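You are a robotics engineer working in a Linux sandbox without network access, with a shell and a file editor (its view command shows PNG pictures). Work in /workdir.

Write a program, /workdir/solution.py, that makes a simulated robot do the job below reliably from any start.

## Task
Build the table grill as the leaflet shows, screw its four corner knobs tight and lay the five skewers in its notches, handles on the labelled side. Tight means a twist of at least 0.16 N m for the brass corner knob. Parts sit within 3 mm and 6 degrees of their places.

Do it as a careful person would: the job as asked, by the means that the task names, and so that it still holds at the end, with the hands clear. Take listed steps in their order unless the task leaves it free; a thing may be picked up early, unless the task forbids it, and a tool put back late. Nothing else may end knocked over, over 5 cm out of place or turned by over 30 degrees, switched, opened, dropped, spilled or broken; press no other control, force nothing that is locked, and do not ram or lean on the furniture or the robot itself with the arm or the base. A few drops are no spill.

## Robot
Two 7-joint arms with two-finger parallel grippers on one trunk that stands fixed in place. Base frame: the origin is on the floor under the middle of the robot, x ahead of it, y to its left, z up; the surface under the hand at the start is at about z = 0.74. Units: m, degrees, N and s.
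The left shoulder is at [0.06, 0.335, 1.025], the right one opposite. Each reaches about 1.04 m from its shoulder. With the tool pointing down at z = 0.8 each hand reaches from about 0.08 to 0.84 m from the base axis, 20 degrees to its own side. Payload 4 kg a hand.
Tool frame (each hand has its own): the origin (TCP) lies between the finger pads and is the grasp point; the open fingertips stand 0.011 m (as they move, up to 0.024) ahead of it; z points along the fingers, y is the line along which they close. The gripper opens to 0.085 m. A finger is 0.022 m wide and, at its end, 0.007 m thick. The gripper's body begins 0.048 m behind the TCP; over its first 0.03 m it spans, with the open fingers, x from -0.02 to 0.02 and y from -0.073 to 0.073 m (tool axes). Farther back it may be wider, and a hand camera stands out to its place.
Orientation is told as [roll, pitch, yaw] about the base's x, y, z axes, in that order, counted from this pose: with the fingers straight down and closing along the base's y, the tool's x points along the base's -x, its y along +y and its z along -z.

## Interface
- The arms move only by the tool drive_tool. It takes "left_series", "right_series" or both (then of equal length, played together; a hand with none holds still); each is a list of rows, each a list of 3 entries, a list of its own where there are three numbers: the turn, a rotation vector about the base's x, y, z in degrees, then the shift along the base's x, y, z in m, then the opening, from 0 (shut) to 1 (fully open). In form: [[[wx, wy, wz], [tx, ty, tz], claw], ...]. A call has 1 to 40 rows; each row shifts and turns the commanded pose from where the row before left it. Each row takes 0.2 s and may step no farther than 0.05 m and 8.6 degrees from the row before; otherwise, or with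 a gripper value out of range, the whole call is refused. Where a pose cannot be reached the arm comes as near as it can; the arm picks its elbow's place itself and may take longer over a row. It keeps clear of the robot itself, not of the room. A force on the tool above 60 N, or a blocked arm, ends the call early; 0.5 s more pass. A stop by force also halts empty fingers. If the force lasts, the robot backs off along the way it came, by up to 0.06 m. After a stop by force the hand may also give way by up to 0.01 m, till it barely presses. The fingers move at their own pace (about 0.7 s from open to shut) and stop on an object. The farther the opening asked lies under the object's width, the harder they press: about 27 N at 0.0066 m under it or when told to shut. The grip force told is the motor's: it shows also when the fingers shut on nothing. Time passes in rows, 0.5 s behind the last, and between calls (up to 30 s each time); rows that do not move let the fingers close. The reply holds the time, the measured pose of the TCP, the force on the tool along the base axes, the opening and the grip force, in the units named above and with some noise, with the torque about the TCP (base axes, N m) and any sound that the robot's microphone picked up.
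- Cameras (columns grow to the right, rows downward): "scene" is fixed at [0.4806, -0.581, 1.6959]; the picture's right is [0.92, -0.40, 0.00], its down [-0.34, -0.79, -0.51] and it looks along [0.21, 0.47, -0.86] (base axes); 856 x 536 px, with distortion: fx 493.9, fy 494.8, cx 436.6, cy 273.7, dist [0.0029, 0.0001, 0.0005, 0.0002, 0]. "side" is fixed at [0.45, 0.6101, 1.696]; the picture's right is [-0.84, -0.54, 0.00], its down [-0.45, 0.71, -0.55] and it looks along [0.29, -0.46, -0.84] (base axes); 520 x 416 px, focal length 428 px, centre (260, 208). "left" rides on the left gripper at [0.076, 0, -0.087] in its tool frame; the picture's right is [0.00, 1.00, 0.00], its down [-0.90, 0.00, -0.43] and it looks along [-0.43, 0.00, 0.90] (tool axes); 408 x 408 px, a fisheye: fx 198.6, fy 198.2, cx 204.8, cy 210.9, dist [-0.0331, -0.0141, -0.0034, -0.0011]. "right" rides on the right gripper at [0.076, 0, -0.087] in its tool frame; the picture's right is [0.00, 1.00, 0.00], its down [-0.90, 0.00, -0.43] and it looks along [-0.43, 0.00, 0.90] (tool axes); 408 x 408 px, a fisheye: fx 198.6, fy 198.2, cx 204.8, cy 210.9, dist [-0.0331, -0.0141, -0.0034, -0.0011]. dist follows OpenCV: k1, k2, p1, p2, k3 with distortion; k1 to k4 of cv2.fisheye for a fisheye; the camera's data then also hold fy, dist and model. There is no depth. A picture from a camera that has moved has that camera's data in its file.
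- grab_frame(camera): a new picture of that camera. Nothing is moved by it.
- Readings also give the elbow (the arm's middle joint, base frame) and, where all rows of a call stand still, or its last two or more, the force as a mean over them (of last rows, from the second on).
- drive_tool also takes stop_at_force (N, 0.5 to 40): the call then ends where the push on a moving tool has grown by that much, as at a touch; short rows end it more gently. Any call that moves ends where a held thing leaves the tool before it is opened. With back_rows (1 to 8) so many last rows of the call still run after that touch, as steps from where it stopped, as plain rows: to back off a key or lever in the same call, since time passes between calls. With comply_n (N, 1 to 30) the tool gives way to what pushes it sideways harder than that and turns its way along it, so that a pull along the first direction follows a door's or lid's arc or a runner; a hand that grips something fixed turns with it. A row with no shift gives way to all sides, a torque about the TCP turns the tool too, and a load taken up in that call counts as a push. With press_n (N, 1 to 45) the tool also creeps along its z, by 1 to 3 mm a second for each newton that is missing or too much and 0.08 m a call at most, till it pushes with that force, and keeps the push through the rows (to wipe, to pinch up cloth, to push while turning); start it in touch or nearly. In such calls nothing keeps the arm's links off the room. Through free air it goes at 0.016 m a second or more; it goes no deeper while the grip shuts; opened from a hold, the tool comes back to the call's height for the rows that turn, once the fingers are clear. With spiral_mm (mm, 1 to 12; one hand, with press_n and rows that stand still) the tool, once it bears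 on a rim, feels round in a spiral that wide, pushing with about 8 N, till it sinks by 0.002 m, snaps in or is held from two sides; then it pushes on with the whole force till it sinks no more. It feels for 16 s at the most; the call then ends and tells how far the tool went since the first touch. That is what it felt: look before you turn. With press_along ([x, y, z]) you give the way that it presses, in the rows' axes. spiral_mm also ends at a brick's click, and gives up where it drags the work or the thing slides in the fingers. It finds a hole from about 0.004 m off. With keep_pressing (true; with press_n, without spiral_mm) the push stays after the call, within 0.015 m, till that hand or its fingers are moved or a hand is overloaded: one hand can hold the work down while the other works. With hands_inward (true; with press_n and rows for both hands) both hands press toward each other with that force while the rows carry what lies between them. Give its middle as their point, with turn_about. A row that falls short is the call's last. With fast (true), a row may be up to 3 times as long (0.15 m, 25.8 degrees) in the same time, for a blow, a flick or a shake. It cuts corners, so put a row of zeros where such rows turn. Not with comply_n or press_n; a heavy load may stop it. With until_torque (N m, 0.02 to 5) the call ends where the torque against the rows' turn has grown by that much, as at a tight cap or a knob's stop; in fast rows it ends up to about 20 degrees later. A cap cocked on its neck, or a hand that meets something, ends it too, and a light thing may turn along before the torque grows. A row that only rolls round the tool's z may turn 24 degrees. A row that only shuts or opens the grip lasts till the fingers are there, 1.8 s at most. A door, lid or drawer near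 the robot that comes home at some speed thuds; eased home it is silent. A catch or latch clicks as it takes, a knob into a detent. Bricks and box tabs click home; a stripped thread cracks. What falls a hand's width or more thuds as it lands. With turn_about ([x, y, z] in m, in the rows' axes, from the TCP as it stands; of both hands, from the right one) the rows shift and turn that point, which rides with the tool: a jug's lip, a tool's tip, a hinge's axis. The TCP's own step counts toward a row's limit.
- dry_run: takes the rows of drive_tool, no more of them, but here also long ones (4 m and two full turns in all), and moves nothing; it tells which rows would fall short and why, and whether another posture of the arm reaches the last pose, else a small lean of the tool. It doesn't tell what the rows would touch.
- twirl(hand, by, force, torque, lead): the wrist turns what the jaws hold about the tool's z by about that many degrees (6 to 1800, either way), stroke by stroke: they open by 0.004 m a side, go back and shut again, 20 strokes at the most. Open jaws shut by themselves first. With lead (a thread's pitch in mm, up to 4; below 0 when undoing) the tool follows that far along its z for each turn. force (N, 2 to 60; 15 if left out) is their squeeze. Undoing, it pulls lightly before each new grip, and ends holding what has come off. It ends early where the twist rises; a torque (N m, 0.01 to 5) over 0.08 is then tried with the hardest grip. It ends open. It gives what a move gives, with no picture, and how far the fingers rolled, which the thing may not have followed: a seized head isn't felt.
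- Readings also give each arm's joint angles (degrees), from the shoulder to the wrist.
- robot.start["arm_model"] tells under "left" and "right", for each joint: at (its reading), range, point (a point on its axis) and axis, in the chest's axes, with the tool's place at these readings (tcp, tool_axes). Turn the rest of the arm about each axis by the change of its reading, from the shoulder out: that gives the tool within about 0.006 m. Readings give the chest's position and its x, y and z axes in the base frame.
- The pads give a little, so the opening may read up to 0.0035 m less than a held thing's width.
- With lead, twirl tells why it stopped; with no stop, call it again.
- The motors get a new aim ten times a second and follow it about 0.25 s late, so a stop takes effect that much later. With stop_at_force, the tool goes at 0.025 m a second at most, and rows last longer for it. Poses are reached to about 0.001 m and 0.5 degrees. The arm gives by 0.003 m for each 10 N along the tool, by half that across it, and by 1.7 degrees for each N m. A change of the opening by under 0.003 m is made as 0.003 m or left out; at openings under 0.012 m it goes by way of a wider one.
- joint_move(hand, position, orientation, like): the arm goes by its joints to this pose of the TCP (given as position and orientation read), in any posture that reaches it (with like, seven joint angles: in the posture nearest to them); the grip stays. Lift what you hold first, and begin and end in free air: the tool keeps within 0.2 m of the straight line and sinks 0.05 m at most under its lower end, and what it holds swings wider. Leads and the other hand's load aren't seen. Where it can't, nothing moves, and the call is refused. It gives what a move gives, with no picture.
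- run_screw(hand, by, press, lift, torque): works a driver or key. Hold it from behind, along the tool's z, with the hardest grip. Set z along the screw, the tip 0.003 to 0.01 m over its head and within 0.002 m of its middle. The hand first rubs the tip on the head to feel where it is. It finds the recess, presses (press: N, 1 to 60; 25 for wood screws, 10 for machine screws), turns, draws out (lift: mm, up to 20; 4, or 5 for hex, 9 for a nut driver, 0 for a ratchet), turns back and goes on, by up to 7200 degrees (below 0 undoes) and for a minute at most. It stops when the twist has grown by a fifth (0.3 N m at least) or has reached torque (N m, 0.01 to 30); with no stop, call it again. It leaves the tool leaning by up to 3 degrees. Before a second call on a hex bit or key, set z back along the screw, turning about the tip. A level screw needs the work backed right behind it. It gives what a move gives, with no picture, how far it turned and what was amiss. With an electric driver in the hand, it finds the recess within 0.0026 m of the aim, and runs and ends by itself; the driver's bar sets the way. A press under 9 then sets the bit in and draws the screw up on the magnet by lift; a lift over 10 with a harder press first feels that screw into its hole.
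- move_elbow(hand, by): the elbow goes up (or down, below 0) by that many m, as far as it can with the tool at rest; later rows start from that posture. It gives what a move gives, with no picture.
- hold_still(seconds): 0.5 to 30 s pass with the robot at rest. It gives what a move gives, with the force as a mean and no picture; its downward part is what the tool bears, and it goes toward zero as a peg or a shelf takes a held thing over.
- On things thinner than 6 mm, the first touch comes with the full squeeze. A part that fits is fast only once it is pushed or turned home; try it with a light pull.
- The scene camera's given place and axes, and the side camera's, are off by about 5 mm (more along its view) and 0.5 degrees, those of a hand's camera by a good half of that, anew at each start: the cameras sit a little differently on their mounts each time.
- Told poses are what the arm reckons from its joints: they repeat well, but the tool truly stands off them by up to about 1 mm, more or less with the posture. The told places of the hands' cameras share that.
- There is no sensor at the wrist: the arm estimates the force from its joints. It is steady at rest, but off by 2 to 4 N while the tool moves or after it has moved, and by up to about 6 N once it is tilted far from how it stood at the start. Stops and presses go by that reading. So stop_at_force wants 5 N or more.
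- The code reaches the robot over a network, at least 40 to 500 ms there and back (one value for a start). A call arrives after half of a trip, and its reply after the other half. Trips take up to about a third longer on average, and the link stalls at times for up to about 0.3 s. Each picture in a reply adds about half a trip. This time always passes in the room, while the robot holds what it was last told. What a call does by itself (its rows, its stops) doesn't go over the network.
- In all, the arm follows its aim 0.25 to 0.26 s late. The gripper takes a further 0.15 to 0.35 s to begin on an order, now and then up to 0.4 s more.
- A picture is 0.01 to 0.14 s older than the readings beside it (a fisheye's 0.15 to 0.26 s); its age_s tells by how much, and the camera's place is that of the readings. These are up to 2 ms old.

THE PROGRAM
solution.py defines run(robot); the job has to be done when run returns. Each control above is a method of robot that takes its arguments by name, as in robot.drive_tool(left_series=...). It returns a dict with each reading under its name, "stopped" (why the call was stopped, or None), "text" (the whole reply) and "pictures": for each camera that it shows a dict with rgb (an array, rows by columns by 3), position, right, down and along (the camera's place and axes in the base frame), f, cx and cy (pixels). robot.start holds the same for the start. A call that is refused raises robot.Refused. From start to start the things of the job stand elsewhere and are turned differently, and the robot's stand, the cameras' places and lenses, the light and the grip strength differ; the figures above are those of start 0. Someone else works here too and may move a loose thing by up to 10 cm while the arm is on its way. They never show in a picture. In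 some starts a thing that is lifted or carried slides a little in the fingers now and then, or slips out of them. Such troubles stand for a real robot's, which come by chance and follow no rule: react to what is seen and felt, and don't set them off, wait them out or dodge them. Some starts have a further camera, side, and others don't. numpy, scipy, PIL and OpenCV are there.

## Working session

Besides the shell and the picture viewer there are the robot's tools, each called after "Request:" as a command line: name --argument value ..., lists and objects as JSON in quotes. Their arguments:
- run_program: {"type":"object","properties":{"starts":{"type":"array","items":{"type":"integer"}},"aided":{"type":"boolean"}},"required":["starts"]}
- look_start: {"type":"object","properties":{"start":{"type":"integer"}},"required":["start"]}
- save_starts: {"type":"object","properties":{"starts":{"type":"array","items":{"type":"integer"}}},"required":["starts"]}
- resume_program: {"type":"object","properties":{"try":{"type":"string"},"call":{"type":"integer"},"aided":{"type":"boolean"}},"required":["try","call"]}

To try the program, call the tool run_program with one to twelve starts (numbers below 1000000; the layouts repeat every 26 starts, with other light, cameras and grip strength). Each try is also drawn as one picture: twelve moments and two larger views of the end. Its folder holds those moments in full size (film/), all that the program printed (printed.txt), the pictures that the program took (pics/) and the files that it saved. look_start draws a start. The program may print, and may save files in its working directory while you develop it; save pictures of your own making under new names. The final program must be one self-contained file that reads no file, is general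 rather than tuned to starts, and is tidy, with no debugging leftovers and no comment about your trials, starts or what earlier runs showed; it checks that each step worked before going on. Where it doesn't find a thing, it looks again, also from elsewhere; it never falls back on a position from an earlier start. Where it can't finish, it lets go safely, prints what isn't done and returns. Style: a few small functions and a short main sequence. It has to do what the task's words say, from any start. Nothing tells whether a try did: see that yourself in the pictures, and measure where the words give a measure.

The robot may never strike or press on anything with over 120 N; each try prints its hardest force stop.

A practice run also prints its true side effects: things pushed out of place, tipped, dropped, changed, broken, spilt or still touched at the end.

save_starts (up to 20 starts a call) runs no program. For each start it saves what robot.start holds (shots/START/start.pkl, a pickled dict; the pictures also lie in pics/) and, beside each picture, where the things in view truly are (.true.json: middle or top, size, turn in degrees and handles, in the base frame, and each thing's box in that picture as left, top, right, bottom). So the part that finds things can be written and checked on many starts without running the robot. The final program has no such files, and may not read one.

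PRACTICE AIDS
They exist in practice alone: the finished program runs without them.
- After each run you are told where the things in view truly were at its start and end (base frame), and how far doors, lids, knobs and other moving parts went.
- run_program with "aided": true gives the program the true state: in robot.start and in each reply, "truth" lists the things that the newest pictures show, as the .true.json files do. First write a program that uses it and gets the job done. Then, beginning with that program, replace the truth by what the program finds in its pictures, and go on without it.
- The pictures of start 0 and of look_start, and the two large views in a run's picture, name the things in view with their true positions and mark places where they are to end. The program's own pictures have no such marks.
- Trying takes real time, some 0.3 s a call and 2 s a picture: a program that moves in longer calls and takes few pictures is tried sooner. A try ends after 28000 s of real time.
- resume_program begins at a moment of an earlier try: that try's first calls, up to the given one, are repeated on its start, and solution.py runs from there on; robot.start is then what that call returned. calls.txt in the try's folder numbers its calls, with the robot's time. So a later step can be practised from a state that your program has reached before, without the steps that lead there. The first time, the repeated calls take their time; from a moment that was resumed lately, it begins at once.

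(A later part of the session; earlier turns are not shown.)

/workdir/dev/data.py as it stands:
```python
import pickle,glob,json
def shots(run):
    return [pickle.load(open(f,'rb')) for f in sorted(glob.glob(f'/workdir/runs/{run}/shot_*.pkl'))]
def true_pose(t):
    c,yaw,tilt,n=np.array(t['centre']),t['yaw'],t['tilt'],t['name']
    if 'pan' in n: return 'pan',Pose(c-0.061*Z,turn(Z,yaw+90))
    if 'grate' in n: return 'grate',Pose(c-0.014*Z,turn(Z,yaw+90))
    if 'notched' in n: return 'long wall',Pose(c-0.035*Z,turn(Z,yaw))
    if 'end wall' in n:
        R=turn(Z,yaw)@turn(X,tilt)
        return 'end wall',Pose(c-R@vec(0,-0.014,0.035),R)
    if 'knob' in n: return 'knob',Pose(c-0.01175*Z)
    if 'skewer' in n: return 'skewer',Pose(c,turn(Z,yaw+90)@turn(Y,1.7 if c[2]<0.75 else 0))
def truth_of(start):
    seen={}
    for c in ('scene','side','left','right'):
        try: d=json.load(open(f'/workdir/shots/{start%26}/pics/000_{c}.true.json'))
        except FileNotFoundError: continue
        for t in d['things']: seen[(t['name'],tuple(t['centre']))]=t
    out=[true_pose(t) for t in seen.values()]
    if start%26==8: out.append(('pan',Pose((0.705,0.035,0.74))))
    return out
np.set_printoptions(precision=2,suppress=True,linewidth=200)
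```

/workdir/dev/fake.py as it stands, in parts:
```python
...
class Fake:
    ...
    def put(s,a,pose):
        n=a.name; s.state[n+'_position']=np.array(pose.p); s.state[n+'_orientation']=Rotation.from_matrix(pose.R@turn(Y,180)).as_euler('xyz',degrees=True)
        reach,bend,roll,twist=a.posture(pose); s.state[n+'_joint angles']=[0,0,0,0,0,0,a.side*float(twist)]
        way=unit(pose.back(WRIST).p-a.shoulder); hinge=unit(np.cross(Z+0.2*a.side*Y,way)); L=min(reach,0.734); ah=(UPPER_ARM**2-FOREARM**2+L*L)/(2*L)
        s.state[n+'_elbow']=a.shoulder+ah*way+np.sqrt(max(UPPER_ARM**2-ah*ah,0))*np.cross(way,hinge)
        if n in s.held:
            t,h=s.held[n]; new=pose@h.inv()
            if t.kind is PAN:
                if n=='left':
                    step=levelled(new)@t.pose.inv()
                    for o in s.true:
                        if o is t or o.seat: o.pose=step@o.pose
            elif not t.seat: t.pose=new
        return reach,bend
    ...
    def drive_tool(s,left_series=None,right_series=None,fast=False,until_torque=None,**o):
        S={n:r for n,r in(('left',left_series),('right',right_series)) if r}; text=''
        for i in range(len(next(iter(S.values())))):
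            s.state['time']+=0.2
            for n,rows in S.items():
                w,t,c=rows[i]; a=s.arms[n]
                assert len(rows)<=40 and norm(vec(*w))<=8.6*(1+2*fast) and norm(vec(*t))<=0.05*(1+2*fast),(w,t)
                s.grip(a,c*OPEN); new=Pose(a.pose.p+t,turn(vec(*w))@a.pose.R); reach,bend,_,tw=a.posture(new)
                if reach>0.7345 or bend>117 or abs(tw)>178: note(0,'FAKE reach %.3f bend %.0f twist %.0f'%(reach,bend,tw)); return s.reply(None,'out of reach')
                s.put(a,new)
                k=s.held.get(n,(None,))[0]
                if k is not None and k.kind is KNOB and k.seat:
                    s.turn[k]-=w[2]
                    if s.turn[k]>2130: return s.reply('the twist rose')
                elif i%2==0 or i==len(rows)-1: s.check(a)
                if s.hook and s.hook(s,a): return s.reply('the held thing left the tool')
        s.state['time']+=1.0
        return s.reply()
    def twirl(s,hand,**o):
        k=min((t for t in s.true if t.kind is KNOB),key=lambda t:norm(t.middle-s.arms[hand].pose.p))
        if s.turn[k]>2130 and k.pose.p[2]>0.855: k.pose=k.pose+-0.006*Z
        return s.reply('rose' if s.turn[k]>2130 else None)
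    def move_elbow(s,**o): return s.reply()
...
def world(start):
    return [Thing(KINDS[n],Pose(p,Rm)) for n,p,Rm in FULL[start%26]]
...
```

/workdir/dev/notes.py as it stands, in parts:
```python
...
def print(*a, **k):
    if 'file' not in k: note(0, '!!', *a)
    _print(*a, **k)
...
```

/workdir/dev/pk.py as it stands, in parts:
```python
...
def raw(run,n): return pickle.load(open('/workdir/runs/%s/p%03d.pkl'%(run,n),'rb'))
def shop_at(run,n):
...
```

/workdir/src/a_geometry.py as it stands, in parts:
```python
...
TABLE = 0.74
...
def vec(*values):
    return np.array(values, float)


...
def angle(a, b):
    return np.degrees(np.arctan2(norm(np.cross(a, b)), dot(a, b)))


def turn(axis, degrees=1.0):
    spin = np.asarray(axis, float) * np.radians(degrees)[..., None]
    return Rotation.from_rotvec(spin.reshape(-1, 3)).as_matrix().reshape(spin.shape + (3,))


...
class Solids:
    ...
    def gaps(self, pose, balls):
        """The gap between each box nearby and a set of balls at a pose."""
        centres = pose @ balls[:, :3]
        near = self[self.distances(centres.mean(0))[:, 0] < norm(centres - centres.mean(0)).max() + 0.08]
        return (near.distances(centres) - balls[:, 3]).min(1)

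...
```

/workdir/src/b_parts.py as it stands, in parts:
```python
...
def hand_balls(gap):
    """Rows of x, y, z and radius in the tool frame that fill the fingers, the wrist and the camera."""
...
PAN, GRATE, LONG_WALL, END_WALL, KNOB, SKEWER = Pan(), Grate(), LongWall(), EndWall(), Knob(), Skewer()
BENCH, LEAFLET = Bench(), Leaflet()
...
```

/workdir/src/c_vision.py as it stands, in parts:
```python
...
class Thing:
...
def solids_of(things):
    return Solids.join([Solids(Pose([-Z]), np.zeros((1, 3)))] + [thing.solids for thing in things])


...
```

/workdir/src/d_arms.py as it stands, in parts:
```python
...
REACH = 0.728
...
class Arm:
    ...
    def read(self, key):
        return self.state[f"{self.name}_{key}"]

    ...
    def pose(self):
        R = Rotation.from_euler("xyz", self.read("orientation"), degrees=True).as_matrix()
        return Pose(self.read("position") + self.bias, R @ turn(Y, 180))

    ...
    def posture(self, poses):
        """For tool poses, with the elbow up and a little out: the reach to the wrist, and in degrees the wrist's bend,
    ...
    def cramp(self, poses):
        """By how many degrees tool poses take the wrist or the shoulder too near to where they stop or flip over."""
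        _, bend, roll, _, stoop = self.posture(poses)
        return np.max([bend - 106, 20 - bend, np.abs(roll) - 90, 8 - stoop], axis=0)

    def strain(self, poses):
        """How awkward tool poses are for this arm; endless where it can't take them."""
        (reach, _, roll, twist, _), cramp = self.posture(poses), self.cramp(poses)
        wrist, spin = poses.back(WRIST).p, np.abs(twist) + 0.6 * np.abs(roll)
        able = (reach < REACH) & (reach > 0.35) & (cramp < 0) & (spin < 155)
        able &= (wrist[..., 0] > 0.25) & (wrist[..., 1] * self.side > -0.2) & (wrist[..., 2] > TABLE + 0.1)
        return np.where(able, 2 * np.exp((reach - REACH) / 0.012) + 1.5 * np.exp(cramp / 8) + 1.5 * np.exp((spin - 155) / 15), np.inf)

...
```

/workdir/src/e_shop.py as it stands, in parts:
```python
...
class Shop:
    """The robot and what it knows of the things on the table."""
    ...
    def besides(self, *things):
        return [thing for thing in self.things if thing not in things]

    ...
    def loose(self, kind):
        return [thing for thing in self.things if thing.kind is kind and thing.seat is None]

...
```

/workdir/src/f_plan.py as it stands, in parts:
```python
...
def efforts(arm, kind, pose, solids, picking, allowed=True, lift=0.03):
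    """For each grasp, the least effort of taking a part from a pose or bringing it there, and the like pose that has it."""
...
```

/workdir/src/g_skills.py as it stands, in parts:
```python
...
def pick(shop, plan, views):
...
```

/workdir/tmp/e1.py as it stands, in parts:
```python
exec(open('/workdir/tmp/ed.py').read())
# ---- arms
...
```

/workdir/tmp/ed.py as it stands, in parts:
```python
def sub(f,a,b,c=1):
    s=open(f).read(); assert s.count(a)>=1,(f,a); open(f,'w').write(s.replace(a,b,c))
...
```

```bash
cd /workdir && cat tmp/ed.py && cat dev/pk.py && python3 - <<'E'
s=open('dev/fake.py').read()
s=s.replace("reach,bend,roll,twist=a.posture(pose); s.state[n+'_joint angles']=[0,0,0,0,0,0,a.side*float(twist)]","reach,bend,roll,twist,_=a.posture(pose); s.state[n+'_joint angles']=[0,0,0,0,0,0,a.side*float(twist)]")
s=s.replace("reach,bend,_,tw=a.posture(new)","reach,bend,_,tw,_=a.posture(new)")
s=s.replace("s.turn[k]-=w[2]\n","s.turn[k]+=float(vec(*w)@a.pose.z)\n")
s=s.replace("""        if s.turn[k]>2130 and k.pose.p[2]>0.855: k.pose=k.pose+-0.006*Z
""","""        s.turn[k]+=min(o['by'],2140-s.turn[k]); s.state['time']+=60
        if s.turn[k]>2130 and k.pose.p[2]>0.855: k.pose=k.pose+-0.006*Z
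""")
open('dev/fake.py','w').write(s)
E
D=0 python3 dev/fake.py 0 2>&1 | tail -50
```

```text
def sub(f,a,b,c=1):
    s=open(f).read(); assert s.count(a)>=1,(f,a); open(f,'w').write(s.replace(a,b,c))
def between(f,a,b,new):
    s=open(f).read(); i=s.index(a); j=s.index(b,i+1) if b else len(s); open(f,'w').write(s[:i]+new+s[j:])
A,B,C,D,E,F,G=['/workdir/src/'+n for n in ('a_geometry.py','b_parts.py','c_vision.py','d_arms.py','e_shop.py','f_plan.py','g_skills.py')]
import sys,time,pickle,os,glob; sys.path.insert(0,'/workdir/dev'); import vw
for f in sorted(glob.glob('/workdir/src/[a-z]_*.py')): exec(compile(open(f).read(),f,'exec'))
DEBUG=os.environ.get('D')
np.set_printoptions(precision=1, suppress=True, linewidth=200)
def note(level,*a):
    if DEBUG: print('   ',*a)
def judge(*a,**k): pass
KINDS={k.name:k for k in (PAN,BENCH,LEAFLET,*PARTS)}
class FakeRobot: pass
def raw(run,n): return pickle.load(open('/workdir/runs/%s/p%03d.pkl'%(run,n),'rb'))
def shop_at(run,n):
    d=raw(run,n); r=FakeRobot(); r.start=d['state']; shop=Shop(r)
    for a in shop.arms:
        p,R,a.bias,a.white=d['arms'][a.name]; a.eye=Pose(p,turn(rotvec(R)))
    for name,p,R,seated,held in d['things']:
        t=Thing(KINDS[name],Pose(p,turn(rotvec(R)))); t.seat=True if seated else None; t.held=held; shop.things.append(t)
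        if name=='pan': shop.pan=t
        if name=='bench': shop.bench=t
    shop.truth=d['state'].get('truth')
    return shop
def view_at(run,n,shop=None):
    d=raw(run,n); s=shop_at(run,n); arm=s.arms[d['arm']=='right']; pic=dict(d['pic']); pic['rgb']=cv2.imdecode(pic['rgb'],1)
    v=View(pic,arm,d['others'])
    if shop is not None: v.arm=shop.arms[d['arm']=='right']
    v.truth=d['state'].get('truth'); v.tool=arm.pose
    return v
def draw(view,things,scale=2,colour=(0,255,0)):
    im=cv2.resize(np.ascontiguousarray(view.rgb[:,:,::-1]),None,fx=scale,fy=scale,interpolation=cv2.INTER_CUBIC)
    for k,p in things:
        q=k.patches[:,:3]*MM; P=np.vstack([k.edges[:,0],np.reshape(k.marks,(-1,7))[:,:3]*MM]) if k.edge_boxes else np.vstack([q[np.abs(dot(unit(k.patches[:,3:6]),unit(p.inv()@view.camera.p-q)))<0.3],k.line_points])
        for u in view.project(p@P): cv2.circle(im,tuple(((u+0.5)*scale-0.5).round().astype(int).tolist()),0,colour,-1)
    return im
def sheet(ims,cols,path='/workdir/tmp/o.png'):
    ims=list(ims)+[ims[0]*0]*(-len(ims)%cols)
    cv2.imwrite(path,np.vstack([np.hstack(ims[i:i+cols]) for i in range(0,len(ims),cols)]))
TRUE = {'pan': ('pan', (0, 0, 0.061), 90), 'grate': ('grate', (0, 0, 0.014), 90), 'long wall': ('notched', (0, 0, 0.035), 0),
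        'end wall': ('end wall', (0, -0.014, 0.035), 0), 'knob': ('knob', (0, 0, 0.01175), None), 'skewer': ('skewer', (0, 0, 0), 90)}
def err(kind,pose,truth):
    key,centre,dyaw=TRUE[kind.name]; c=pose@vec(*centre); near=[t for t in truth if key in t['name']]
    if not near: return np.full(5,np.nan)
    t=min(near,key=lambda t:norm(t['centre']-c)); yaw=np.degrees(np.arctan2(pose.x[1],pose.x[0]))
    return np.r_[(c-t['centre'])*1000, 0 if dyaw is None else (yaw-t['yaw']-dyaw+90)%180-90, angle(pose.z,Z)-t['tilt']]
if __name__=='__main__':
    run=sys.argv[1]; ims=[]
    for n in sys.argv[2:]:
        n=int(n); v=view_at(run,n); s=shop_at(run,n)
        im=draw(v,[(t.kind,t.pose) for t in s.things if t.kind not in (BENCH,)] if not os.environ.get('N') else [],float(os.environ.get('S',1.5)))
        cv2.putText(im,str(n),(5,20),0,0.7,(255,255,255),2); ims.append(im)
    sheet(ims,min(len(ims),int(os.environ.get('C',3))))
   70 c  2 plan grate left 0.5 True [620. 429. 746.] lean 10 slant 0 
   75 c  3 plan grate left 0.5 True [620. 429. 746.] lean 10 slant 0 
  109 c  4 misfit grate 0.00
  109 c  5 plan grate left 3.2 True [928. 384. 746.] lean 30 slant 0 
  118 c  5 plan grate left 3.2 True [928. 384. 746.] lean 30 slant 0 
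  152 c  7 misfit grate 0.00
  152 c  9 !! While fitting long wall 1: no way to move the long wall.
  152 c 10 !! While fitting long wall 1: no way to move the long wall.
  152 c 12 !! While fitting long wall 1: no way to move the long wall.
  152 c 14 !! While fitting long wall 1: no way to move the long wall.
  152 c 16 !! While fitting long wall 1: no way to move the long wall.
  152 c 18 !! While fitting long wall 1: no way to move the long wall.
  152 c 19 !! While fitting long wall 1: no way to move the long wall.
  152 c 21 !! While fitting long wall 1: no way to move the long wall.
  152 c 23 !! While fitting long wall 1: no way to move the long wall.
  152 c 25 !! While fitting long wall 1: no way to move the long wall.
  152 c 27 !! While fitting long wall 1: no way to move the long wall.
  152 c 29 !! While fitting long wall 1: no way to move the long wall.
  156 c 29 !! Not done: fitting long wall 1, fitting long wall 2, fitting end wall 1, fitting end wall 2, fitting knob 1, tightening knob 1, fitting knob 2, tightening knob 2, fitting knob 3, tightening knob 3, fitting knob 4, tightening knob 4, fitting skewer 1, fitting skewer 2, fitting skewer 3, fitting skewer 4, fitting skewer 5, the last look.
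0 FAILED t156 c29 relays 0 slides 0 maxcost 3.2
        152 c  9 !! While fitting long wall 1: no way to move the long wall.
        152 c 10 !! While fitting long wall 1: no way to move the long wall.
        152 c 12 !! While fitting long wall 1: no way to move the long wall.
        152 c 14 !! While fitting long wall 1: no way to move the long wall.
        152 c 16 !! While fitting long wall 1: no way to move the long wall.
        152 c 18 !! While fitting long wall 1: no way to move the long wall.
```

```bash
cd /workdir && diff tmp/src_bak4/b_parts.py src/b_parts.py; diff tmp/src_bak4/d_arms.py src/d_arms.py | head -120; cat > tmp/t1.py <<'E'
import sys; sys.argv=['x']; exec(open('/workdir/dev/fake.py').read().split("if __name__")[0])
truth=world(0); R=Fake(0,truth); shop=Shop(R)
shop.things=[Thing(t.kind,t.pose) for t in truth]; shop.pan=[t for t in shop.things if t.kind is PAN][0]; shop.bench=[t for t in shop.things if t.kind is BENCH][0]
print(len(LONG_WALL.grasps), LONG_WALL.firm.sum())
for t in shop.loose(LONG_WALL):
    so=solids_of(shop.besides(t))
    for arm in shop.arms:
        c=efforts(arm,LONG_WALL,t.pose,so,True)[0]; print(arm.name,np.isfinite(c).sum(),c.min())
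        for seat in LONG_WALL.seats:
            c=efforts(arm,LONG_WALL,shop.pan.pose@seat,so,False,LONG_WALL.firm,LONG_WALL.hover)[0]; print('  ',np.isfinite(c).sum(),c.min())
E
python3 tmp/t1.py
```

```text
190c190
<     hover = 0.02             # how far above its place it is lined up
---
>     hover = 0.03             # how far above its place it is lined up
192c192
<     slide = (3, 0.5, 3, 0.5, 3, 0.5)   # how far off it may sit in the fingers, in the tool's axes
---
>     slide = (2, 0.5, 4, 0.5, 3, 0.5)   # how far off it may sit in the fingers: across, between them, down, and about these
282c282
<     hover, watch, slide = 0.097, Y, (4, 0.3, 4, 0.3, 4, 0.3)
---
>     hover, watch, slide = 0.097, Y, (3, 0.3, 5, 0.4, 4, 0.4)
307c307
<     grasps = [g for x in (0, -22, 22) for g in pinches(x, 46, 0.002, range(0, 56, 11), abs(x) / 30)]
---
>     grasps = [g for x, depth in grid((0, -22, 22), (38, 46)) for g in pinches(x, depth, 0.002, range(0, 56, 11), abs(x) / 30 + depth / 8 - 4.75)]
330c330
< KNOB_PLAY = 0.044    # the opening at which the fingers swing round a knob
---
> KNOB_PLAY = 0.034    # the opening at which the fingers roll round a knob
346,348c346,349
<     grasps = pinches(0, 5, 0.024, (0, 5, 10, 16, 24, 32, 40), play=0.014)
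<     grasps += [g for lean in (50, 60, 75, 90, 120, 135, 150, 180)
<                for g in pinches(0, 7.75, 0.024, [0], 2, spun(Y, lean, 0.01175 * Z), 0.02, False)]
---
>     grasps = [g for depth in (2, 5) for g in pinches(0, depth, 0.024, (0, 5, 10, 16, 24, 32, 40), 0.8 * (depth - 2), play=0.014)]
>     grasps += [g for skew, step in ((0, 15), (30, 30), (-30, 30), (60, 60), (-60, 60), (90, 360), (-90, 360)) for lean in range(0, 181, step)
>                for g in pinches(0, 7.75, 0.024, [0], 3 + 4 * abs(sin(2 * skew)), spun(Y, lean, 0.01175 * Z) @ spun(X, skew, 0.01175 * Z),
>                                 0.016 + 0.006 * (skew % 90 > 0), False)]
351c352
<     hover, watch, slide, tolerance = 0.015, X, (2, 0.3, 1, 0, 0, 0), (3, 3, 3, 20, 20, 360)
---
>     hover, watch, slide, tolerance = 0.025, X, (0, 0, 4, 0, 0, 0), (3, 3, 3, 20, 20, 360)
354c355,356
<         """It may stand, or lie on its head or its side, or lean on something."""
---
>         """It may stand or lean, and unless it is on a stud it may lie on its head or its side, where its edges show less well."""
>         ways = ((0, 360, 0), (45, 45, 0.15), (180, 360, -0.06), (90, 15, -0.08))[:2 if pose.p[2] > TABLE + 0.1 else 4]
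356c358
<                 for tilt, step, handicap in ((0, 360, 0), (180, 360, 0.03), (90, 15, 0.03), (45, 45, 0.18)) for yaw in range(0, 360, step)]
---
>                 for tilt, step, handicap in ways for yaw in range(0, 360, step)]
374c376,378
<     grasps = [g for x in (-90, -104) for g in pinches(x, -4.5, 0.0148, range(0, 37, 12), (-90 - x) / 40, play=0.014)]
---
>     grasps = [g for x, depth in grid((0, -20, 20, 50), (-13, -3)) for g in pinches(
>         x, depth, 0.005, range(0, 37, 12), abs(x) / 15 + 2 * (depth > -5), play=0.014)]
>     grasps += [g for x in (-90, -104) for g in pinches(x, -4.5, 0.0148, range(0, 37, 12), 5, play=0.014, firm=False)]
376,377c380
<                for g in pinches(x, -3.2, 0.0148, range(0, 46, 9), 3 + abs(tilt) / 7, spun(X, tilt), 0.0065)]
<     grasps += [g for x in (-20, 15, 50) for g in pinches(x, -3, 0.005, range(0, 37, 12), 3, play=0.016)]
---
>                for g in pinches(x, -3.2, 0.0148, range(0, 46, 9), 6 + abs(tilt) / 7, spun(X, tilt), 0.0065, False)]
380c383
<     watch, slide, tolerance = Y, (2, 0.3, 1, 0, 1, 0.7), (2.2, 3, 4, 360, 3, 2)
---
>     hover, watch, slide, tolerance = 0.05, Y, (1.5, 0.3, 4, 0, 3, 0.5), (2.2, 3, 4, 360, 3, 2)
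20c20
<         self.home = hand_down((0.42, 0.45 * self.side, 1.05), 0)
---
>         self.home = hand_down((0.46, 0.51 * self.side, 1.0), 0)
55,56c55,56
<         """For tool poses, with the elbow up and a little out: the reach to the wrist, and in degrees
<         the wrist's bend, the forearm's roll and the hand's whole twist against the elbow's hinge."""
---
>         """For tool poses, with the elbow up and a little out: the reach to the wrist, and in degrees the wrist's bend,
>         the forearm's roll, the hand's whole twist against the elbow's hinge and the upper arm's stoop."""
64c64,70
<         return reach, angle(forearm, poses.z), roll, np.degrees(np.arctan2(-dot(hinge, poses.x), -dot(hinge, poses.y)))
---
>         twist = np.degrees(np.arctan2(-dot(hinge, poses.x), -dot(hinge, poses.y)))
>         return reach, angle(forearm, poses.z), roll, twist, angle(way, Z) - np.degrees(np.arccos(ahead[..., 0] / UPPER_ARM))
> 
>     def cramp(self, poses):
>         """By how many degrees tool poses take the wrist or the shoulder too near to where they stop or flip over."""
>         _, bend, roll, _, stoop = self.posture(poses)
>         return np.max([bend - 106, 20 - bend, np.abs(roll) - 90, 8 - stoop], axis=0)
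68c74
<         reach, bend, roll, twist = self.posture(poses)
---
>         (reach, _, roll, twist, _), cramp = self.posture(poses), self.cramp(poses)
70c76
<         able = (reach < REACH) & (reach > 0.3) & (bend < 106) & (bend > 20) & (spin < 155)
---
>         able = (reach < REACH) & (reach > 0.35) & (cramp < 0) & (spin < 155)
72,73c78
<         cost = 2 * np.exp((reach - REACH) / 0.012) + np.exp((bend - 106) / 8) + np.exp((30 - bend) / 8)
<         return np.where(able, cost + 1.5 * np.exp((spin - 155) / 15), np.inf)
---
>         return np.where(able, 2 * np.exp((reach - REACH) / 0.012) + 1.5 * np.exp(cramp / 8) + 1.5 * np.exp((spin - 155) / 15), np.inf)
170c175
<             reach, bend = self.posture(poses)[:2]
---
>             reach, cramp = self.posture(poses)[0], self.cramp(poses)
174c179
<                 ways.append(((gaps - wanted).min() - 0.02 * (bend.max() > 112), vias))
---
>                 ways.append(((gaps - wanted).min() - 0.02 * (cramp.max() > max(cramp[0], 0) + 6), vias))
185a191
>             joints = self.read("joint angles")
187,188c193,194
<                 if attempt == 2:
<                     self.unwind()
---
>                 if attempt == 2 or min(joints[1], joints[5]) < -15:
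>                     self.unwind(solids)
195,200c201,219
<     def unwind(self):
<         """Goes by the joints to an easy posture, high above where the hand is."""
<         facing = np.degrees(np.arctan2(self.pose.x[1], self.pose.x[0])).clip(-60, 60)
<         goal = self.raised(hand_down(self.pose.p, facing), CLEAR_HEIGHT + 0.1)
<         orientation = Rotation.from_matrix(goal.R @ turn(Y, 180)).as_euler("xyz", degrees=True)
<         self.call("joint_move", hand=self.name, position=goal.p.tolist(), orientation=orientation.tolist(), like=[0, 40, 0, 75, 0, 65, 0])
---
>     def reckon(self, joints):
>         """The tool's poses for rows of joint angles."""
>         model, pose = self.state["arm_model"][self.name], Pose(self.state["chest position"], np.transpose(self.state["chest axes"]))
>         for point, axis, changes in zip(model["point"], model["axis"], (joints - model["at"]).T):
>             pose = pose @ spun(axis, changes, point)
>         return pose @ Pose(model["tcp"], np.transpose(model["tool_axes"]))
> 
>     def unwind(self, solids):
>         """Goes up and then by its joints to an easy posture, in short stages and in the order that keeps clearest."""
>         with contextlib.suppress(Trouble):
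>             self.move(*self.route(self.raised(self.pose, CLEAR_HEIGHT + 0.05), solids), rest=1)
>         start, easy = vec(*self.read("joint angles")), vec(-15, 25, 0, 80, 0, 70, 0)
>         halfways = start + (easy - start) * np.repeat(grid(*[(0.5, 0, 1)] * 3), (1, 3, 3), axis=1)
>         ways = [np.vstack([np.linspace(start, halfway, 16), np.linspace(halfway, easy, 16)]) for halfway in halfways]
>         way = max(ways, key=lambda way: solids.clearance(self.reckon(way), self.balls).clip(-1, 0.05).sum())
>         note(0, 'unwind', self.name, start, way[16], solids.clearance(self.reckon(way), self.balls).min())  #dev
>         for joints, pose in zip(way[3::4], self.reckon(way[3::4])):
>             orientation = Rotation.from_matrix(pose.R @ turn(Y, 180)).as_euler("xyz", degrees=True)
>             self.call("joint_move", hand=self.name, position=pose.p.tolist(), orientation=orientation.tolist(), like=joints.tolist())
232 196
left 58 0.04566047063524956
   16 2.9030736451982273
   180 0.0948283817266101
right 6 2.9308342769098252
   6 4.642449982391462
   168 0.21339295734135905
left 74 0.03601376586361068
   16 2.903073645198261
   180 0.0948283817266101
right 4 1.432423635680559
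   6 4.642449982391462
   168 0.21339295734135905
```

```bash
cd /workdir && cat > tmp/t1.py <<'E'
import sys; sys.argv=['x']; exec(open('/workdir/dev/fake.py').read().split("if __name__")[0])
truth=world(0); R=Fake(0,truth); shop=Shop(R)
shop.things=[Thing(t.kind,t.pose) for t in truth]; shop.pan=[t for t in shop.things if t.kind is PAN][0]; shop.bench=[t for t in shop.things if t.kind is BENCH][0]
for t,seat in zip(shop.loose(GRATE),GRATE.seats): t.pose=shop.pan.pose@seat; t.seat=seat
t=shop.loose(LONG_WALL)[0]; so=solids_of(shop.besides(t))
for arm in shop.arms:
    c=efforts(arm,LONG_WALL,t.pose,so,True)[0]
    d=efforts(arm,LONG_WALL,shop.pan.pose@LONG_WALL.seats[0],so,False,LONG_WALL.firm,LONG_WALL.hover)[0]
    for i in np.where(np.isfinite(d))[0]:
        g=LONG_WALL.grasps[i]; print(arm.name,i,'%.1f %.1f'%(c[i],d[i]),g.hold.p*1000,g.hold.z,angle(g.hold.z,g.pick.z))
tools=(shop.pan.pose@LONG_WALL.seats[0]@LONG_WALL.same)[:,None]@LONG_WALL.holds[:22]
arm=shop.arms[0]
for k in range(2):
    print(np.c_[arm.posture(tools[k])[0]*1000, np.transpose(arm.posture(tools[k])[1:]),np.transpose(arm.posture(tools[k]+0.097*Z))*(1000,1,1,1,1)])
E
python3 tmp/t1.py
```

```text
left 14 inf 2.9 [-12.73   0.    63.14] [ 0.69  0.   -0.72] 0.0
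left 15 inf 2.9 [12.73  0.   63.14] [-0.69  0.   -0.72] 0.0
left 48 inf 6.7 [-34.73   0.    63.14] [ 0.69  0.   -0.72] 0.0
left 49 inf 2.9 [-34.73   0.    63.14] [ 0.69  0.   -0.72] 0.0
left 52 inf 7.6 [-37.01   0.    60.96] [ 0.82  0.   -0.57] 0.0
left 67 inf 6.0 [-34.73   0.    71.14] [ 0.69  0.   -0.72] 0.0
left 68 inf 3.6 [-34.73   0.    71.14] [ 0.69  0.   -0.72] 0.0
left 71 inf 4.3 [-37.01   0.    68.96] [ 0.82  0.   -0.57] 0.0
left 72 inf 6.1 [-6.99  0.   68.96] [-0.82  0.   -0.57] 0.0
left 88 inf 2.9 [34.73  0.   63.14] [-0.69  0.   -0.72] 0.0
left 89 inf 6.7 [34.73  0.   63.14] [-0.69  0.   -0.72] 0.0
left 90 inf 7.6 [37.01  0.   60.96] [-0.82  0.   -0.57] 0.0
left 107 inf 3.6 [34.73  0.   71.14] [-0.69  0.   -0.72] 0.0
left 108 inf 6.0 [34.73  0.   71.14] [-0.69  0.   -0.72] 0.0
left 109 inf 6.1 [ 6.99  0.   68.96] [ 0.82  0.   -0.57] 0.0
left 110 inf 4.3 [37.01  0.   68.96] [-0.82  0.   -0.57] 0.0
right 52 inf 7.9 [-37.01   0.    60.96] [ 0.82  0.   -0.57] 0.0
right 71 inf 4.6 [-37.01   0.    68.96] [ 0.82  0.   -0.57] 0.0
right 72 inf 7.0 [-6.99  0.   68.96] [-0.82  0.   -0.57] 0.0
right 90 inf 7.9 [37.01  0.   60.96] [-0.82  0.   -0.57] 0.0
right 109 inf 7.0 [ 6.99  0.   68.96] [ 0.82  0.   -0.57] 0.0
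right 110 inf 4.6 [37.01  0.   68.96] [-0.82  0.   -0.57] 0.0
[[ 781.07   95.78   10.36   76.79   77.94  802.56  102.63   10.45   76.86   71.09]
 [ 781.07   95.78   10.36 -103.21   77.94  802.56  102.63   10.45 -103.14   71.09]
 [ 806.53  100.2    19.89   83.52   78.53  826.89  106.76   20.22   85.03   71.87]
 [ 806.53  100.2    19.89  -96.48   78.53  826.89  106.76   20.22  -94.97   71.87]
 [ 758.58   92.07    0.29   70.4    77.97  780.19   99.      0.29   69.09   70.92]
 [ 758.58   92.07    0.29 -109.6    77.97  780.19   99.      0.29 -110.91   70.92]
 [ 833.12  104.83   28.96   90.74   79.93  851.    110.94   29.68   93.74   73.44]
 [ 833.12  104.83   28.96  -89.26   79.93  851.    110.94   29.68  -86.26   73.44]
 [ 739.43   88.96  -10.31   64.29   78.99  759.53   95.71  -10.28   61.65   71.73]
 [ 739.43   88.96  -10.31 -115.71   78.99  759.53   95.71  -10.28 -118.35   71.73]
 [ 859.75  109.5    37.73   98.56   82.01  874.02  115.05   38.96  103.11   75.67]
 [ 859.75  109.5    37.73  -81.44   82.01  874.02  115.05   38.96  -76.89   75.67]
 [ 724.55   79.53  -21.67   60.92   75.35  741.43   92.93  -21.2    54.55   73.55]
 [ 724.55   79.53  -21.67 -119.08   75.35  741.43   92.93  -21.2  -125.45   73.55]
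 [ 885.47  114.09   46.38  -72.87   84.64  895.21  118.97   48.22  -66.73   78.43]
 [ 714.75   75.17  -33.73   58.44   75.08  726.78   85.42  -32.46   51.13   71.61]
 [ 782.41   96.36   10.36   76.79   77.36  804.83  103.18   10.47   76.87   70.54]
 [ 782.41   96.36   10.36 -103.21   77.36  804.83  103.18   10.47 -103.13   70.54]
 [ 807.79  100.76   19.9    83.64   77.97  829.05  107.29   20.26   85.17   71.34]
 [ 807.79  100.76   19.9   -96.36   77.97  829.05  107.29   20.26  -94.83   71.34]
 [ 759.92   92.66    0.29   70.29   77.37  782.49   99.55    0.29   68.99   70.36]
 [ 759.92   92.66    0.29 -109.71   77.37  782.49   99.55    0.29 -111.01   70.36]]
[[ 781.07   95.78   10.36 -103.21   77.94  802.56  102.63   10.45 -103.14   71.09]
 [ 781.07   95.78   10.36   76.79   77.94  802.56  102.63   10.45   76.86   71.09]
 [ 758.58   92.07    0.29 -109.6    77.97  780.19   99.      0.29 -110.91   70.92]
 [ 758.58   92.07    0.29   70.4    77.97  780.19   99.      0.29   69.09   70.92]
 [ 806.53  100.2    19.89  -96.48   78.53  826.89  106.76   20.22  -94.97   71.87]
 [ 806.53  100.2    19.89   83.52   78.53  826.89  106.76   20.22   85.03   71.87]
 [ 739.43   88.96  -10.31 -115.71   78.99  759.53   95.71  -10.28 -118.35   71.73]
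 [ 739.43   88.96  -10.31   64.29   78.99  759.53   95.71  -10.28   61.65   71.73]
 [ 833.12  104.83   28.96  -89.26   79.93  851.    110.94   29.68  -86.26   73.44]
 [ 833.12  104.83   28.96   90.74   79.93  851.    110.94   29.68   93.74   73.44]
 [ 724.55   79.53  -21.67 -119.08   75.35  741.43   92.93  -21.2  -125.45   73.55]
 [ 724.55   79.53  -21.67   60.92   75.35  741.43   92.93  -21.2    54.55   73.55]
 [ 859.75  109.5    37.73  -81.44   82.01  874.02  115.05   38.96  -76.89   75.67]
 [ 859.75  109.5    37.73   98.56   82.01  874.02  115.05   38.96  103.11   75.67]
 [ 714.75   75.17  -33.73   58.44   75.08  726.78   85.42  -32.46   51.13   71.61]
 [ 885.47  114.09   46.38  -72.87   84.64  895.21  118.97   48.22  -66.73   78.43]
 [ 782.41   96.36   10.36 -103.21   77.36  804.83  103.18   10.47 -103.13   70.54]
 [ 782.41   96.36   10.36   76.79   77.36  804.83  103.18   10.47   76.87   70.54]
 [ 759.92   92.66    0.29 -109.71   77.37  782.49   99.55    0.29 -111.01   70.36]
 [ 759.92   92.66    0.29   70.29   77.37  782.49   99.55    0.29   68.99   70.36]
 [ 807.79  100.76   19.9   -96.36   77.97  829.05  107.29   20.26  -94.83   71.34]
 [ 807.79  100.76   19.9    83.64   77.97  829.05  107.29   20.26   85.17   71.34]]
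```

```bash
cd /workdir && cat >> tmp/t1.py <<'E'
print('---')
for i in (14,15,32,33,67,68,71,72):
  for p in t.pose@LONG_WALL.same:
    tool=p@LONG_WALL.picks[i]; g=LONG_WALL.grasps[i]
    print(i,tool.p*1000,tool.z,np.array(arm.posture(tool))*(1000,1,1,1,1),arm.cramp(tool),arm.strain(tool),arm.strain(tool+0.03*Z),so.gaps(tool,hand_balls(g.opening)).min())
E
python3 tmp/t1.py | sed -n '/---/,$p'
```

```text
---
14 [657.27 245.   806.14] [ 0.69  0.   -0.72] [392.72  31.25 145.34  -5.9   44.14] 55.34495264162368 inf inf 0.008339821965362102
14 [682.73 245.   806.14] [-0.69  0.   -0.72] [842.39 130.34   5.03 176.06  87.03] 24.335153586234156 inf inf 0.008339821965362102
15 [682.73 245.   806.14] [-0.69  0.   -0.72] [842.39 130.34   5.03 176.06  87.03] 24.335153586234156 inf inf 0.008339821965362102
15 [657.27 245.   806.14] [ 0.69 -0.   -0.72] [392.72  31.25 145.34  -5.9   44.14] 55.34495264162368 inf inf 0.008339821965362102
32 [654.99 245.   811.96] [ 0.82  0.   -0.57] [354.87  52.2  157.75  -6.77  48.86] 67.74818866583036 inf inf 0.008929809449077434
32 [685.01 245.   811.96] [-0.82  0.   -0.57] [883.66 138.68   3.17 173.25  89.59] 32.68274367679197 inf inf 0.008929809449077434
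33 [685.01 245.   811.96] [-0.82  0.   -0.57] [883.66 138.68   3.17 173.25  89.59] 32.68274367679197 inf inf 0.008929809449077434
33 [654.99 245.   811.96] [ 0.82 -0.   -0.57] [354.87  52.2  157.75  -6.77  48.86] 67.74818866583038 inf inf 0.008929809449077434
67 [635.27 245.   814.14] [ 0.69  0.   -0.72] [371.51  33.04 145.83 172.86  41.94] 55.83372797599094 inf inf 0.013253614818799971
67 [704.73 245.   814.14] [-0.69  0.   -0.72] [864.34 130.87   5.12  -3.73  86.5 ] 24.872474546576314 inf inf 0.010363127743215536
68 [635.27 245.   814.14] [ 0.69  0.   -0.72] [371.51  33.04 145.83  -7.14  41.94] 55.83372797599094 inf inf 0.013253614818799971
68 [704.73 245.   814.14] [-0.69  0.   -0.72] [864.34 130.87   5.12 176.27  86.5 ] 24.872474546576314 inf inf 0.010363127743215536
71 [632.99 245.   811.96] [ 0.82  0.   -0.57] [333.76  55.72 157.88  -8.37  48.56] 67.8847187246183 inf inf 0.008929809449077434
71 [707.01 245.   811.96] [-0.82  0.   -0.57] [905.53 138.76   3.33 173.62  89.53] 32.75747638985288 inf inf 0.008137555955254528
72 [663.01 245.   811.96] [-0.82  0.   -0.57] [861.8  138.6    2.99 172.87  89.64] 32.60382537943448 inf inf 0.008929809449077434
72 [676.99 245.   811.96] [ 0.82 -0.   -0.57] [376.09  48.8  157.44  -5.37  49.36] 67.4429909331729 inf inf 0.008929809449077434
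```

```bash
cd /workdir && cat tmp/jt2.py | head -30; ls runs | tail -8; for s in runs/022_*; do echo $s; grep -n "plan long wall\|stuck" $s/log.txt | cut -c1-230 | head -12; done
```

```text
import sys
exec(open('/workdir/dev/pk.py').read().split("if __name__")[0])
rows=[]
for run in sys.argv[1:]:
    prev={}
    for f in sorted(glob.glob(f'/workdir/runs/{run}/p*.pkl')):
        n=int(f[-7:-4]); s=shop_at(run,n); a=s.arms[raw(run,n)['arm']=='right']
        way = unit(a.pose.back(WRIST).p - a.shoulder); h0=unit(np.cross(way, Z + 0.2 * a.side * Y)); h=unit(np.cross(way, a.read("elbow") - a.shoulder))
        sw=np.degrees(np.arctan2(dot(np.cross(h0,h),way),dot(h0,h)))*a.side; j=a.read('joint angles'); po=a.posture(a.pose)
        rows.append([*j,po[0]*1000,*po[1:],sw,a.side])
        bad=j[5]<0 or j[1]<0 or abs(j[4])>100 or abs(sw)>50
        if bad and not prev.get(a.name): print(run[4:],n,a.name,'t%.0f'%a.state['time'],np.round(j).astype(int),np.round([po[0]*1000,*po[1:]]),'sw %.0f'%sw)
        prev[a.name]=bad
R=np.array(rows); print(len(R)); print('roll pct',np.percentile(np.abs(R[:,9]),[50,90,95,99]),'bend',np.percentile(R[:,8],[1,5,10,50]),'swivel',np.percentile(R[:,11],[1,5,25,50,75,95,99]))
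print('corr sw~twist,roll',np.linalg.lstsq(np.c_[R[:,10]*R[:,12],R[:,9]*R[:,12],np.ones(len(R))],R[:,11],rcond=None)[0].round(3).tolist())
021_start24
021_start7
022_start1
022_start13
022_start15
022_start20
022_start24
022_start6
runs/022_start1
132: 212 c 73 p34 plan long wall right 4.6 True [670. 196. 777.] lean 44 slant 0 
138: 227 c 75 p36 plan long wall right 4.6 True [671. 194. 777.] lean 44 slant 0 
173: 294 c 86 p48 plan long wall left 0.4 True [670. 247. 778.] lean 11 slant 0 
179: 309 c 87 p50 plan long wall left 0.4 True [670. 246. 779.] lean 11 slant 0 
257: 437 c107 p84 plan long wall right 0.2 True [639. -14. 815.] lean 11 slant 0 
264: 445 c109 p86 plan long wall right 0.2 True [639. -13. 822.] lean 11 slant 0 
runs/022_start13
25:  88 c  5 p18 stuck left None [0.6415, 0.0323, 0.9179] [-3.3, 26.8, 169.5] [175.3, -67.2, 93.3, 84.9, 93.4, 82.8, -71.5] [-0.7, -0.7, 1.2] time: 88.4 left_position: [0.6415, 0.0323, 0.9179] left_orientation: [-3.3, 26.8, 169.5]
27:  90 c  5 p18 stuck left None [0.6419, 0.0331, 0.9177] [-3.4, 26.9, 170.0] [175.4, -67.1, 93.5, 84.7, 93.4, 82.9, -71.9] [-0.8, -1.5, 1.1] time: 89.5 left_position: [0.6419, 0.0331, 0.9177] left_orientation: [-3.4, 26.9, 170.0]
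132: 302 c 71 p35 plan long wall left 5.4 True [669. 245. 779.] lean 44 slant 0 
137: 313 c 73 p37 plan long wall left 5.3 True [669. 244. 778.] lean 44 slant 0 
165: 393 c 81 p47 plan long wall left 0.2 True [670. 296. 777.] lean 0 slant 0 
170: 406 c 83 p49 plan long wall left 0.2 True [670. 296. 778.] lean 0 slant 0 
runs/022_start15
153: 358 c 91 p47 plan long wall left 3.4 True [671. 397. 777.] lean 30 slant 34 
159: 370 c 93 p49 plan long wall left 3.4 True [671. 396. 778.] lean 30 slant 34 
190: 437 c103 p61 plan long wall left 0.1 True [671. 344. 777.] lean 0 slant 0 
195: 449 c105 p63 plan long wall left 0.1 True [670. 344. 778.] lean 0 slant 0 
runs/022_start20
124: 209 c 70 p32 plan long wall right 4.5 True [670. 196. 777.] lean 44 slant 0 
130: 224 c 72 p34 plan long wall right 4.5 True [670. 195. 778.] lean 44 slant 0 
165: 296 c 84 p46 plan long wall left 0.4 True [670. 247. 776.] lean 11 slant 0 
171: 312 c 85 p48 plan long wall left 0.4 True [670. 247. 778.] lean 11 slant 0 
runs/022_start24
168: 386 c 97 p49 plan long wall right 2.5 True [721. 196. 777.] lean 44 slant 0 
174: 394 c 99 p51 plan long wall right 2.6 True [720. 194. 778.] lean 44 slant 0 
210: 463 c109 p65 plan long wall left 0.7 True [721. 247. 778.] lean 11 slant 0 
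216: 476 c111 p67 plan long wall left 0.7 True [719. 247. 778.] lean 11 slant 0 
319: 731 c142 p103 stuck right None [0.7081, 0.036, 0.9995] [1.2, 28.9, -172.8] [60.4, 72.7, 108.6, 54.7, 92.9, -86.0, -175.3] [-0.2, 1.1, -1.3] time: 730.8 left_position: [0.4207, 0.4505, 1.0506] left_orientation: [0.0, 0.1, 179.
321: 732 c142 p103 stuck right None [0.708, 0.0363, 0.9997] [1.3, 28.9, -172.7] [60.4, 72.7, 108.6, 54.6, 92.9, -86.0, -175.3] [-0.6, 1.0, -1.5] time: 731.6 left_position: [0.4207, 0.4505, 1.0507] left_orientation: [0.0, 0.1, 179.
323: 733 c142 p103 stuck right None [0.7067, 0.0371, 1.0043] [1.3, 28.8, -172.7] [60.0, 73.5, 111.7, 54.0, 90.4, -88.1, -175.7] [-0.3, 2.5, -1.9] time: 732.9 left_position: [0.4207, 0.4505, 1.0507] left_orientation: [0.0, 0.1, 179
325: 735 c142 p103 stuck right None [0.7061, 0.0379, 1.0156] [1.4, 29.0, -171.9] [60.4, 70.5, 107.0, 53.2, 95.3, -85.8, -175.2] [0.3, 1.1, -0.7] time: 734.6 left_position: [0.4207, 0.4505, 1.0507] left_orientation: [0.0, 0.2, 179.
327: 736 c142 p103 stuck right None [0.7046, 0.0393, 1.0206] [1.5, 29.0, -171.8] [60.3, 70.2, 107.5, 52.6, 95.2, -86.5, -175.7] [0.6, 1.4, -2.8] time: 735.8 left_position: [0.4207, 0.4506, 1.0507] left_orientation: [0.0, 0.2, 179.
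329: 737 c142 p103 stuck right None [0.7044, 0.0397, 1.0263] [1.8, 29.3, -171.1] [60.4, 69.8, 107.7, 52.4, 95.4, -86.5, -175.2] [-0.2, 1.7, -1.9] time: 737.0 left_position: [0.4207, 0.4506, 1.0507] left_orientation: [0.0, 0.1, 179
331: 738 c142 p103 stuck right None [0.7033, 0.0414, 1.0316] [1.8, 29.3, -170.6] [60.2, 69.3, 107.8, 51.5, 95.5, -87.0, -175.2] [0.7, 0.7, -1.8] time: 738.3 left_position: [0.4207, 0.4505, 1.0507] left_orientation: [0.0, 0.2, 179.
333: 740 c142 p103 stuck right None [0.7021, 0.0427, 1.0365] [1.9, 29.3, -170.6] [60.1, 68.9, 108.0, 50.7, 95.6, -87.5, -175.7] [1.5, 1.8, -1.5] time: 739.5 left_position: [0.4207, 0.4506, 1.0507] left_orientation: [0.0, 0.2, 179.
runs/022_start6
113: 188 c 70 p31 stuck left stopped in row 6 (left hand): the arm was blocked; the commanded pose is now the measured one [0.873, 0.347, 0.8205] [4.7, 21.4, 161.5] [-6.7, 74.4, -3.0, 21.1, -11.0, 67.2, 28.4] [0.0, -0.8, -5.9] tim
132: 225 c 76 p35 plan long wall right 3.7 True [670. 195. 777.] lean 44 slant 0 
138: 236 c 78 p37 plan long wall right 3.7 True [669. 195. 777.] lean 44 slant 0 
171: 304 c 88 p49 plan long wall left 0.4 True [670. 247. 776.] lean 11 slant 0 
177: 318 c 89 p51 plan long wall left 0.4 True [669. 247. 778.] lean 11 slant 0 
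437:1232 c192 p122 stuck right stopped in row 8 (right hand): the arm was blocked; the commanded pose is now the measured one [0.7371, -0.1584, 0.8857] [0.3, 13.8, -160.5] [17.3, 51.1, 8.7, 58.1, -9.6, 57.6, 11.0] [-1.8, -0.4, 1.1
439:1234 c192 p122 stuck right stopped in row 8 (right hand): the arm was blocked; the commanded pose is now the measured one [0.7338, -0.1597, 0.8861] [0.2, 11.6, -160.6] [17.2, 52.2, 8.7, 55.2, -9.2, 61.6, 10.5] [-3.9, -0.7, -2.
441:1237 c192 p122 stuck right stopped in row 8 (right hand): the arm was blocked; the commanded pose is now the measured one [0.73, -0.161, 0.8865] [0.1, 9.7, -160.6] [17.0, 53.1, 8.6, 52.8, -8.8, 65.0, 10.0] [-4.3, -0.2, -3.7] t
443:1240 c192 p122 stuck right stopped in row 8 (right hand): the arm was blocked; the commanded pose is now the measured one [0.7267, -0.1624, 0.8868] [0.0, 7.6, -160.7] [16.8, 54.3, 8.5, 50.0, -8.4, 68.6, 9.6] [-3.0, -0.4, -4.1]
445:1243 c192 p122 stuck right stopped in row 8 (right hand): the arm was blocked; the commanded pose is now the measured one [0.7237, -0.1633, 0.887] [-0.1, 5.5, -160.7] [16.7, 55.6, 8.4, 46.8, -8.1, 72.5, 9.2] [-4.5, -1.0, -1.6]
447:1245 c192 p122 stuck right stopped in row 8 (right hand): the arm was blocked; the commanded pose is now the measured one [0.7198, -0.1646, 0.8875] [-0.2, 3.5, -160.8] [16.5, 56.9, 8.3, 43.9, -7.8, 76.2, 8.8] [-2.9, -0.2, -2.2
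449:1248 c192 p122 stuck right stopped in row 8 (right hand): the arm was blocked; the commanded pose is now the measured one [0.7163, -0.1657, 0.8876] [-0.3, 1.4, -160.8] [16.3, 58.3, 8.2, 40.6, -7.6, 80.1, 8.4] [-3.9, 1.4, -4.3]
```

```bash
cd /workdir && cat > tmp/t2.py <<'E'
exec(open('/workdir/dev/pk.py').read().split("if __name__")[0])
run=sys.argv[1]
for n in range(int(sys.argv[2]),int(sys.argv[3])):
    s=shop_at(run,n); a=s.arms[raw(run,n)['arm']=='right']; po=a.posture(a.pose)
    print(n,a.name,'t%.0f'%a.state['time'],np.round(a.read('joint angles')).astype(int),np.round([po[0]*1000,*po[1:]]))
E
python3 tmp/t2.py 022_start13 33 48
```

```text
33 left t280 [ 28  50   6  74   7  37 -29] [593.  41.  29. -16.  50.]
34 left t297 [ 46  49  19  79  16  46 -43] [576.  56.  45. -18.  49.]
35 left t302 [ 10  56   9  54 -36  71 -83] [ 657.   67.  -17. -110.   56.]
36 left t308 [ 20  42  19  82 -22  50 -85] [563.  48.  10. -99.  41.]
37 left t313 [ 33  59  16  46   2  77 -57] [680.  80.  26. -42.  60.]
38 left t319 [ 43  39  40 129  22 -27 -44] [336.  33. 141. -10.  34.]
39 left t347 [ -1  73 -40  17  -4  86  80] [726.  87. -32.  52.  70.]
40 right t347 [ 33  45 -24  71  50  58 -14] [604.  54. -40. -31.  43.]
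41 left t358 [ -1  75 -40  18  -5  84  81] [725.  85. -32.  53.  72.]
42 right t358 [ 33  45 -24  71  50  58 -14] [605.  54. -40. -31.  43.]
43 left t370 [ -2  75 -40  20  -5  82  82] [723.  84. -33.  54.  72.]
44 right t370 [ 33  45 -24  71  50  58 -14] [605.  54. -40. -31.  43.]
45 right t382 [ 33  45 -24  71  50  58 -14] [605.  54. -40. -31.  43.]
46 left t390 [  0  54 -20  62  -9  51  23] [632.  52. -15.  10.  52.]
47 left t393 [ 36  55   5  55   9  58 -10] [657.  61.  24.   6.  56.]
```

```bash
cd /workdir && cat > tmp/e2.py <<'E'
exec(open('/workdir/tmp/ed.py').read())
sub(D,'''        _, bend, roll, _, stoop = self.posture(poses)
        return np.max([bend - 106, 20 - bend, np.abs(roll) - 90, 8 - stoop], axis=0)
''','''        _, bend, _, _, stoop = self.posture(poses)
        return np.max([bend - 106, 20 - bend, 8 - stoop], axis=0)
''')
sub(D,'''        able = (reach < REACH) & (reach > 0.35) & (cramp < 0) & (spin < 155)
        able &= (wrist[..., 0] > 0.25) & (wrist[..., 1] * self.side > -0.2) & (wrist[..., 2] > TABLE + 0.1)
        return np.where(able, 2 * np.exp((reach - REACH) / 0.012) + 1.5 * np.exp(cramp / 8) + 1.5 * np.exp((spin - 155) / 15), np.inf)
''','''        able = (reach < REACH) & (reach > 0.33) & (cramp < 0) & (spin < 155)
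        able &= (wrist[..., 0] > 0.25) & (wrist[..., 1] * self.side > -0.26) & (wrist[..., 2] > TABLE + 0.1)
        cost = 2 * np.exp((reach - REACH) / 0.012) + 1.5 * np.exp(cramp / 8) + 1.5 * np.exp((spin - 155) / 15)
        return np.where(able, cost + np.clip((np.abs(roll) - 75) / 8, 0, 3), np.inf)
''')
sub(D,'''            joints = self.read("joint angles")
            try:
                if attempt == 2 or min(joints[1], joints[5]) < -15:
''','''            joints, roll = self.read("joint angles"), self.posture(self.pose)[2]
            try:
                if attempt == 2 or joints[1] < -15 or (joints[5] < -15 and abs(roll) < 90):
''')
E
python3 tmp/e2.py; (python3 dev/fake.py 0,1,2,3,4,5,6,7,8,9,10,11,12 > tmp/f1.txt 2>&1 &) ; timeout 570 python3 dev/fake.py 13,14,15,16,17,18,19,20,21,22,23,24,25 > tmp/f2.txt 2>&1; cat tmp/f1.txt tmp/f2.txt | cut -c1-260
```

```text
0 ok t1351 c44 relays 0 slides 0 maxcost 7.0
       1247 c 36 drawn out [-15.   0.   0.]
1 ok t1353 c61 relays 0 slides 0 maxcost 5.8
       1245 c 52 drawn out [-15.   0.   0.]
2 ok t1416 c69 relays 2 slides 0 maxcost 5.2
3 ok t1377 c71 relays 1 slides 0 maxcost 7.6
4 ok t1371 c59 relays 1 slides 0 maxcost 7.0
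        410 c 24 drawn out [  0. -15.   0.]
5 ok t1378 c73 relays 1 slides 0 maxcost 7.0
        231 c 16 drawn out [15.  0.  0.]
       1202 c 57 drawn out [-15.   0.   0.]
6 FAILED t1272 c46 relays 0 slides 0 maxcost 4.6
       1269 c 45 !! While fitting skewer 5: no way to move the skewer.
       1269 c 45 !! While fitting skewer 5: no way to move the skewer.
       1269 c 45 !! While fitting skewer 5: no way to move the skewer.
       1269 c 45 !! While fitting skewer 5: no way to move the skewer.
       1269 c 45 !! While fitting skewer 5: no way to move the skewer.
       1269 c 45 !! While fitting skewer 5: no way to move the skewer.
7 ok t1453 c61 relays 2 slides 1 maxcost 6.1
8 ok t1406 c53 relays 2 slides 0 maxcost 7.0
       1225 c 40 drawn out [-15.   0.   0.]
13 ok t1378 c52 relays 1 slides 0 maxcost 7.0
14 ok t1371 c59 relays 1 slides 0 maxcost 7.6
15 FAILED t1525 c107 relays 9 slides 0 maxcost 7.6
        396 c 31 !! While fitting end wall 2: no way to move the end wall.
        403 c 35 !! While fitting end wall 2: no way to move the end wall.
        524 c 62 !! While fitting end wall 2: no way to move the end wall.
       1520 c106 !! While fitting skewer 5: no way to move the skewer.
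       1520 c106 !! While fitting skewer 5: no way to move the skewer.
       1520 c106 !! While fitting skewer 5: no way to move the skewer.
16 FAILED t1340 c60 relays 2 slides 0 maxcost 9.2
        578 c 25 drawn out [-12.99  -7.5    0.  ]
       1141 c 43 drawn out [ 0. 15.  0.]
       1337 c 59 !! While fitting skewer 5: no way to move the skewer.
       1337 c 59 !! While fitting skewer 5: no way to move the skewer.
       1337 c 59 !! While fitting skewer 5: no way to move the skewer.
       1337 c 59 !! While fitting skewer 5: no way to move the skewer.
17 ok t1409 c71 relays 2 slides 0 maxcost 7.6
        598 c 42 drawn out [-100.    0.    0.]
18 ok t1404 c88 relays 2 slides 0 maxcost 5.5 HITS {('end wall', 'right', 'knob', 270): -13.3}
19 ok t1379 c64 relays 1 slides 0 maxcost 5.3
       1286 c 56 drawn out [   0. -100.    0.]
20 FAILED t1302 c48 relays 1 slides 0 maxcost 5.1
       1299 c 47 !! While fitting skewer 5: no way to move the skewer.
       1299 c 48 !! While fitting skewer 5: no way to move the skewer.
       1299 c 48 !! While fitting skewer 5: no way to move the skewer.
       1299 c 48 !! While fitting skewer 5: no way to move the skewer.
       1299 c 48 !! While fitting skewer 5: no way to move the skewer.
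       1299 c 48 !! While fitting skewer 5: no way to move the skewer.
```

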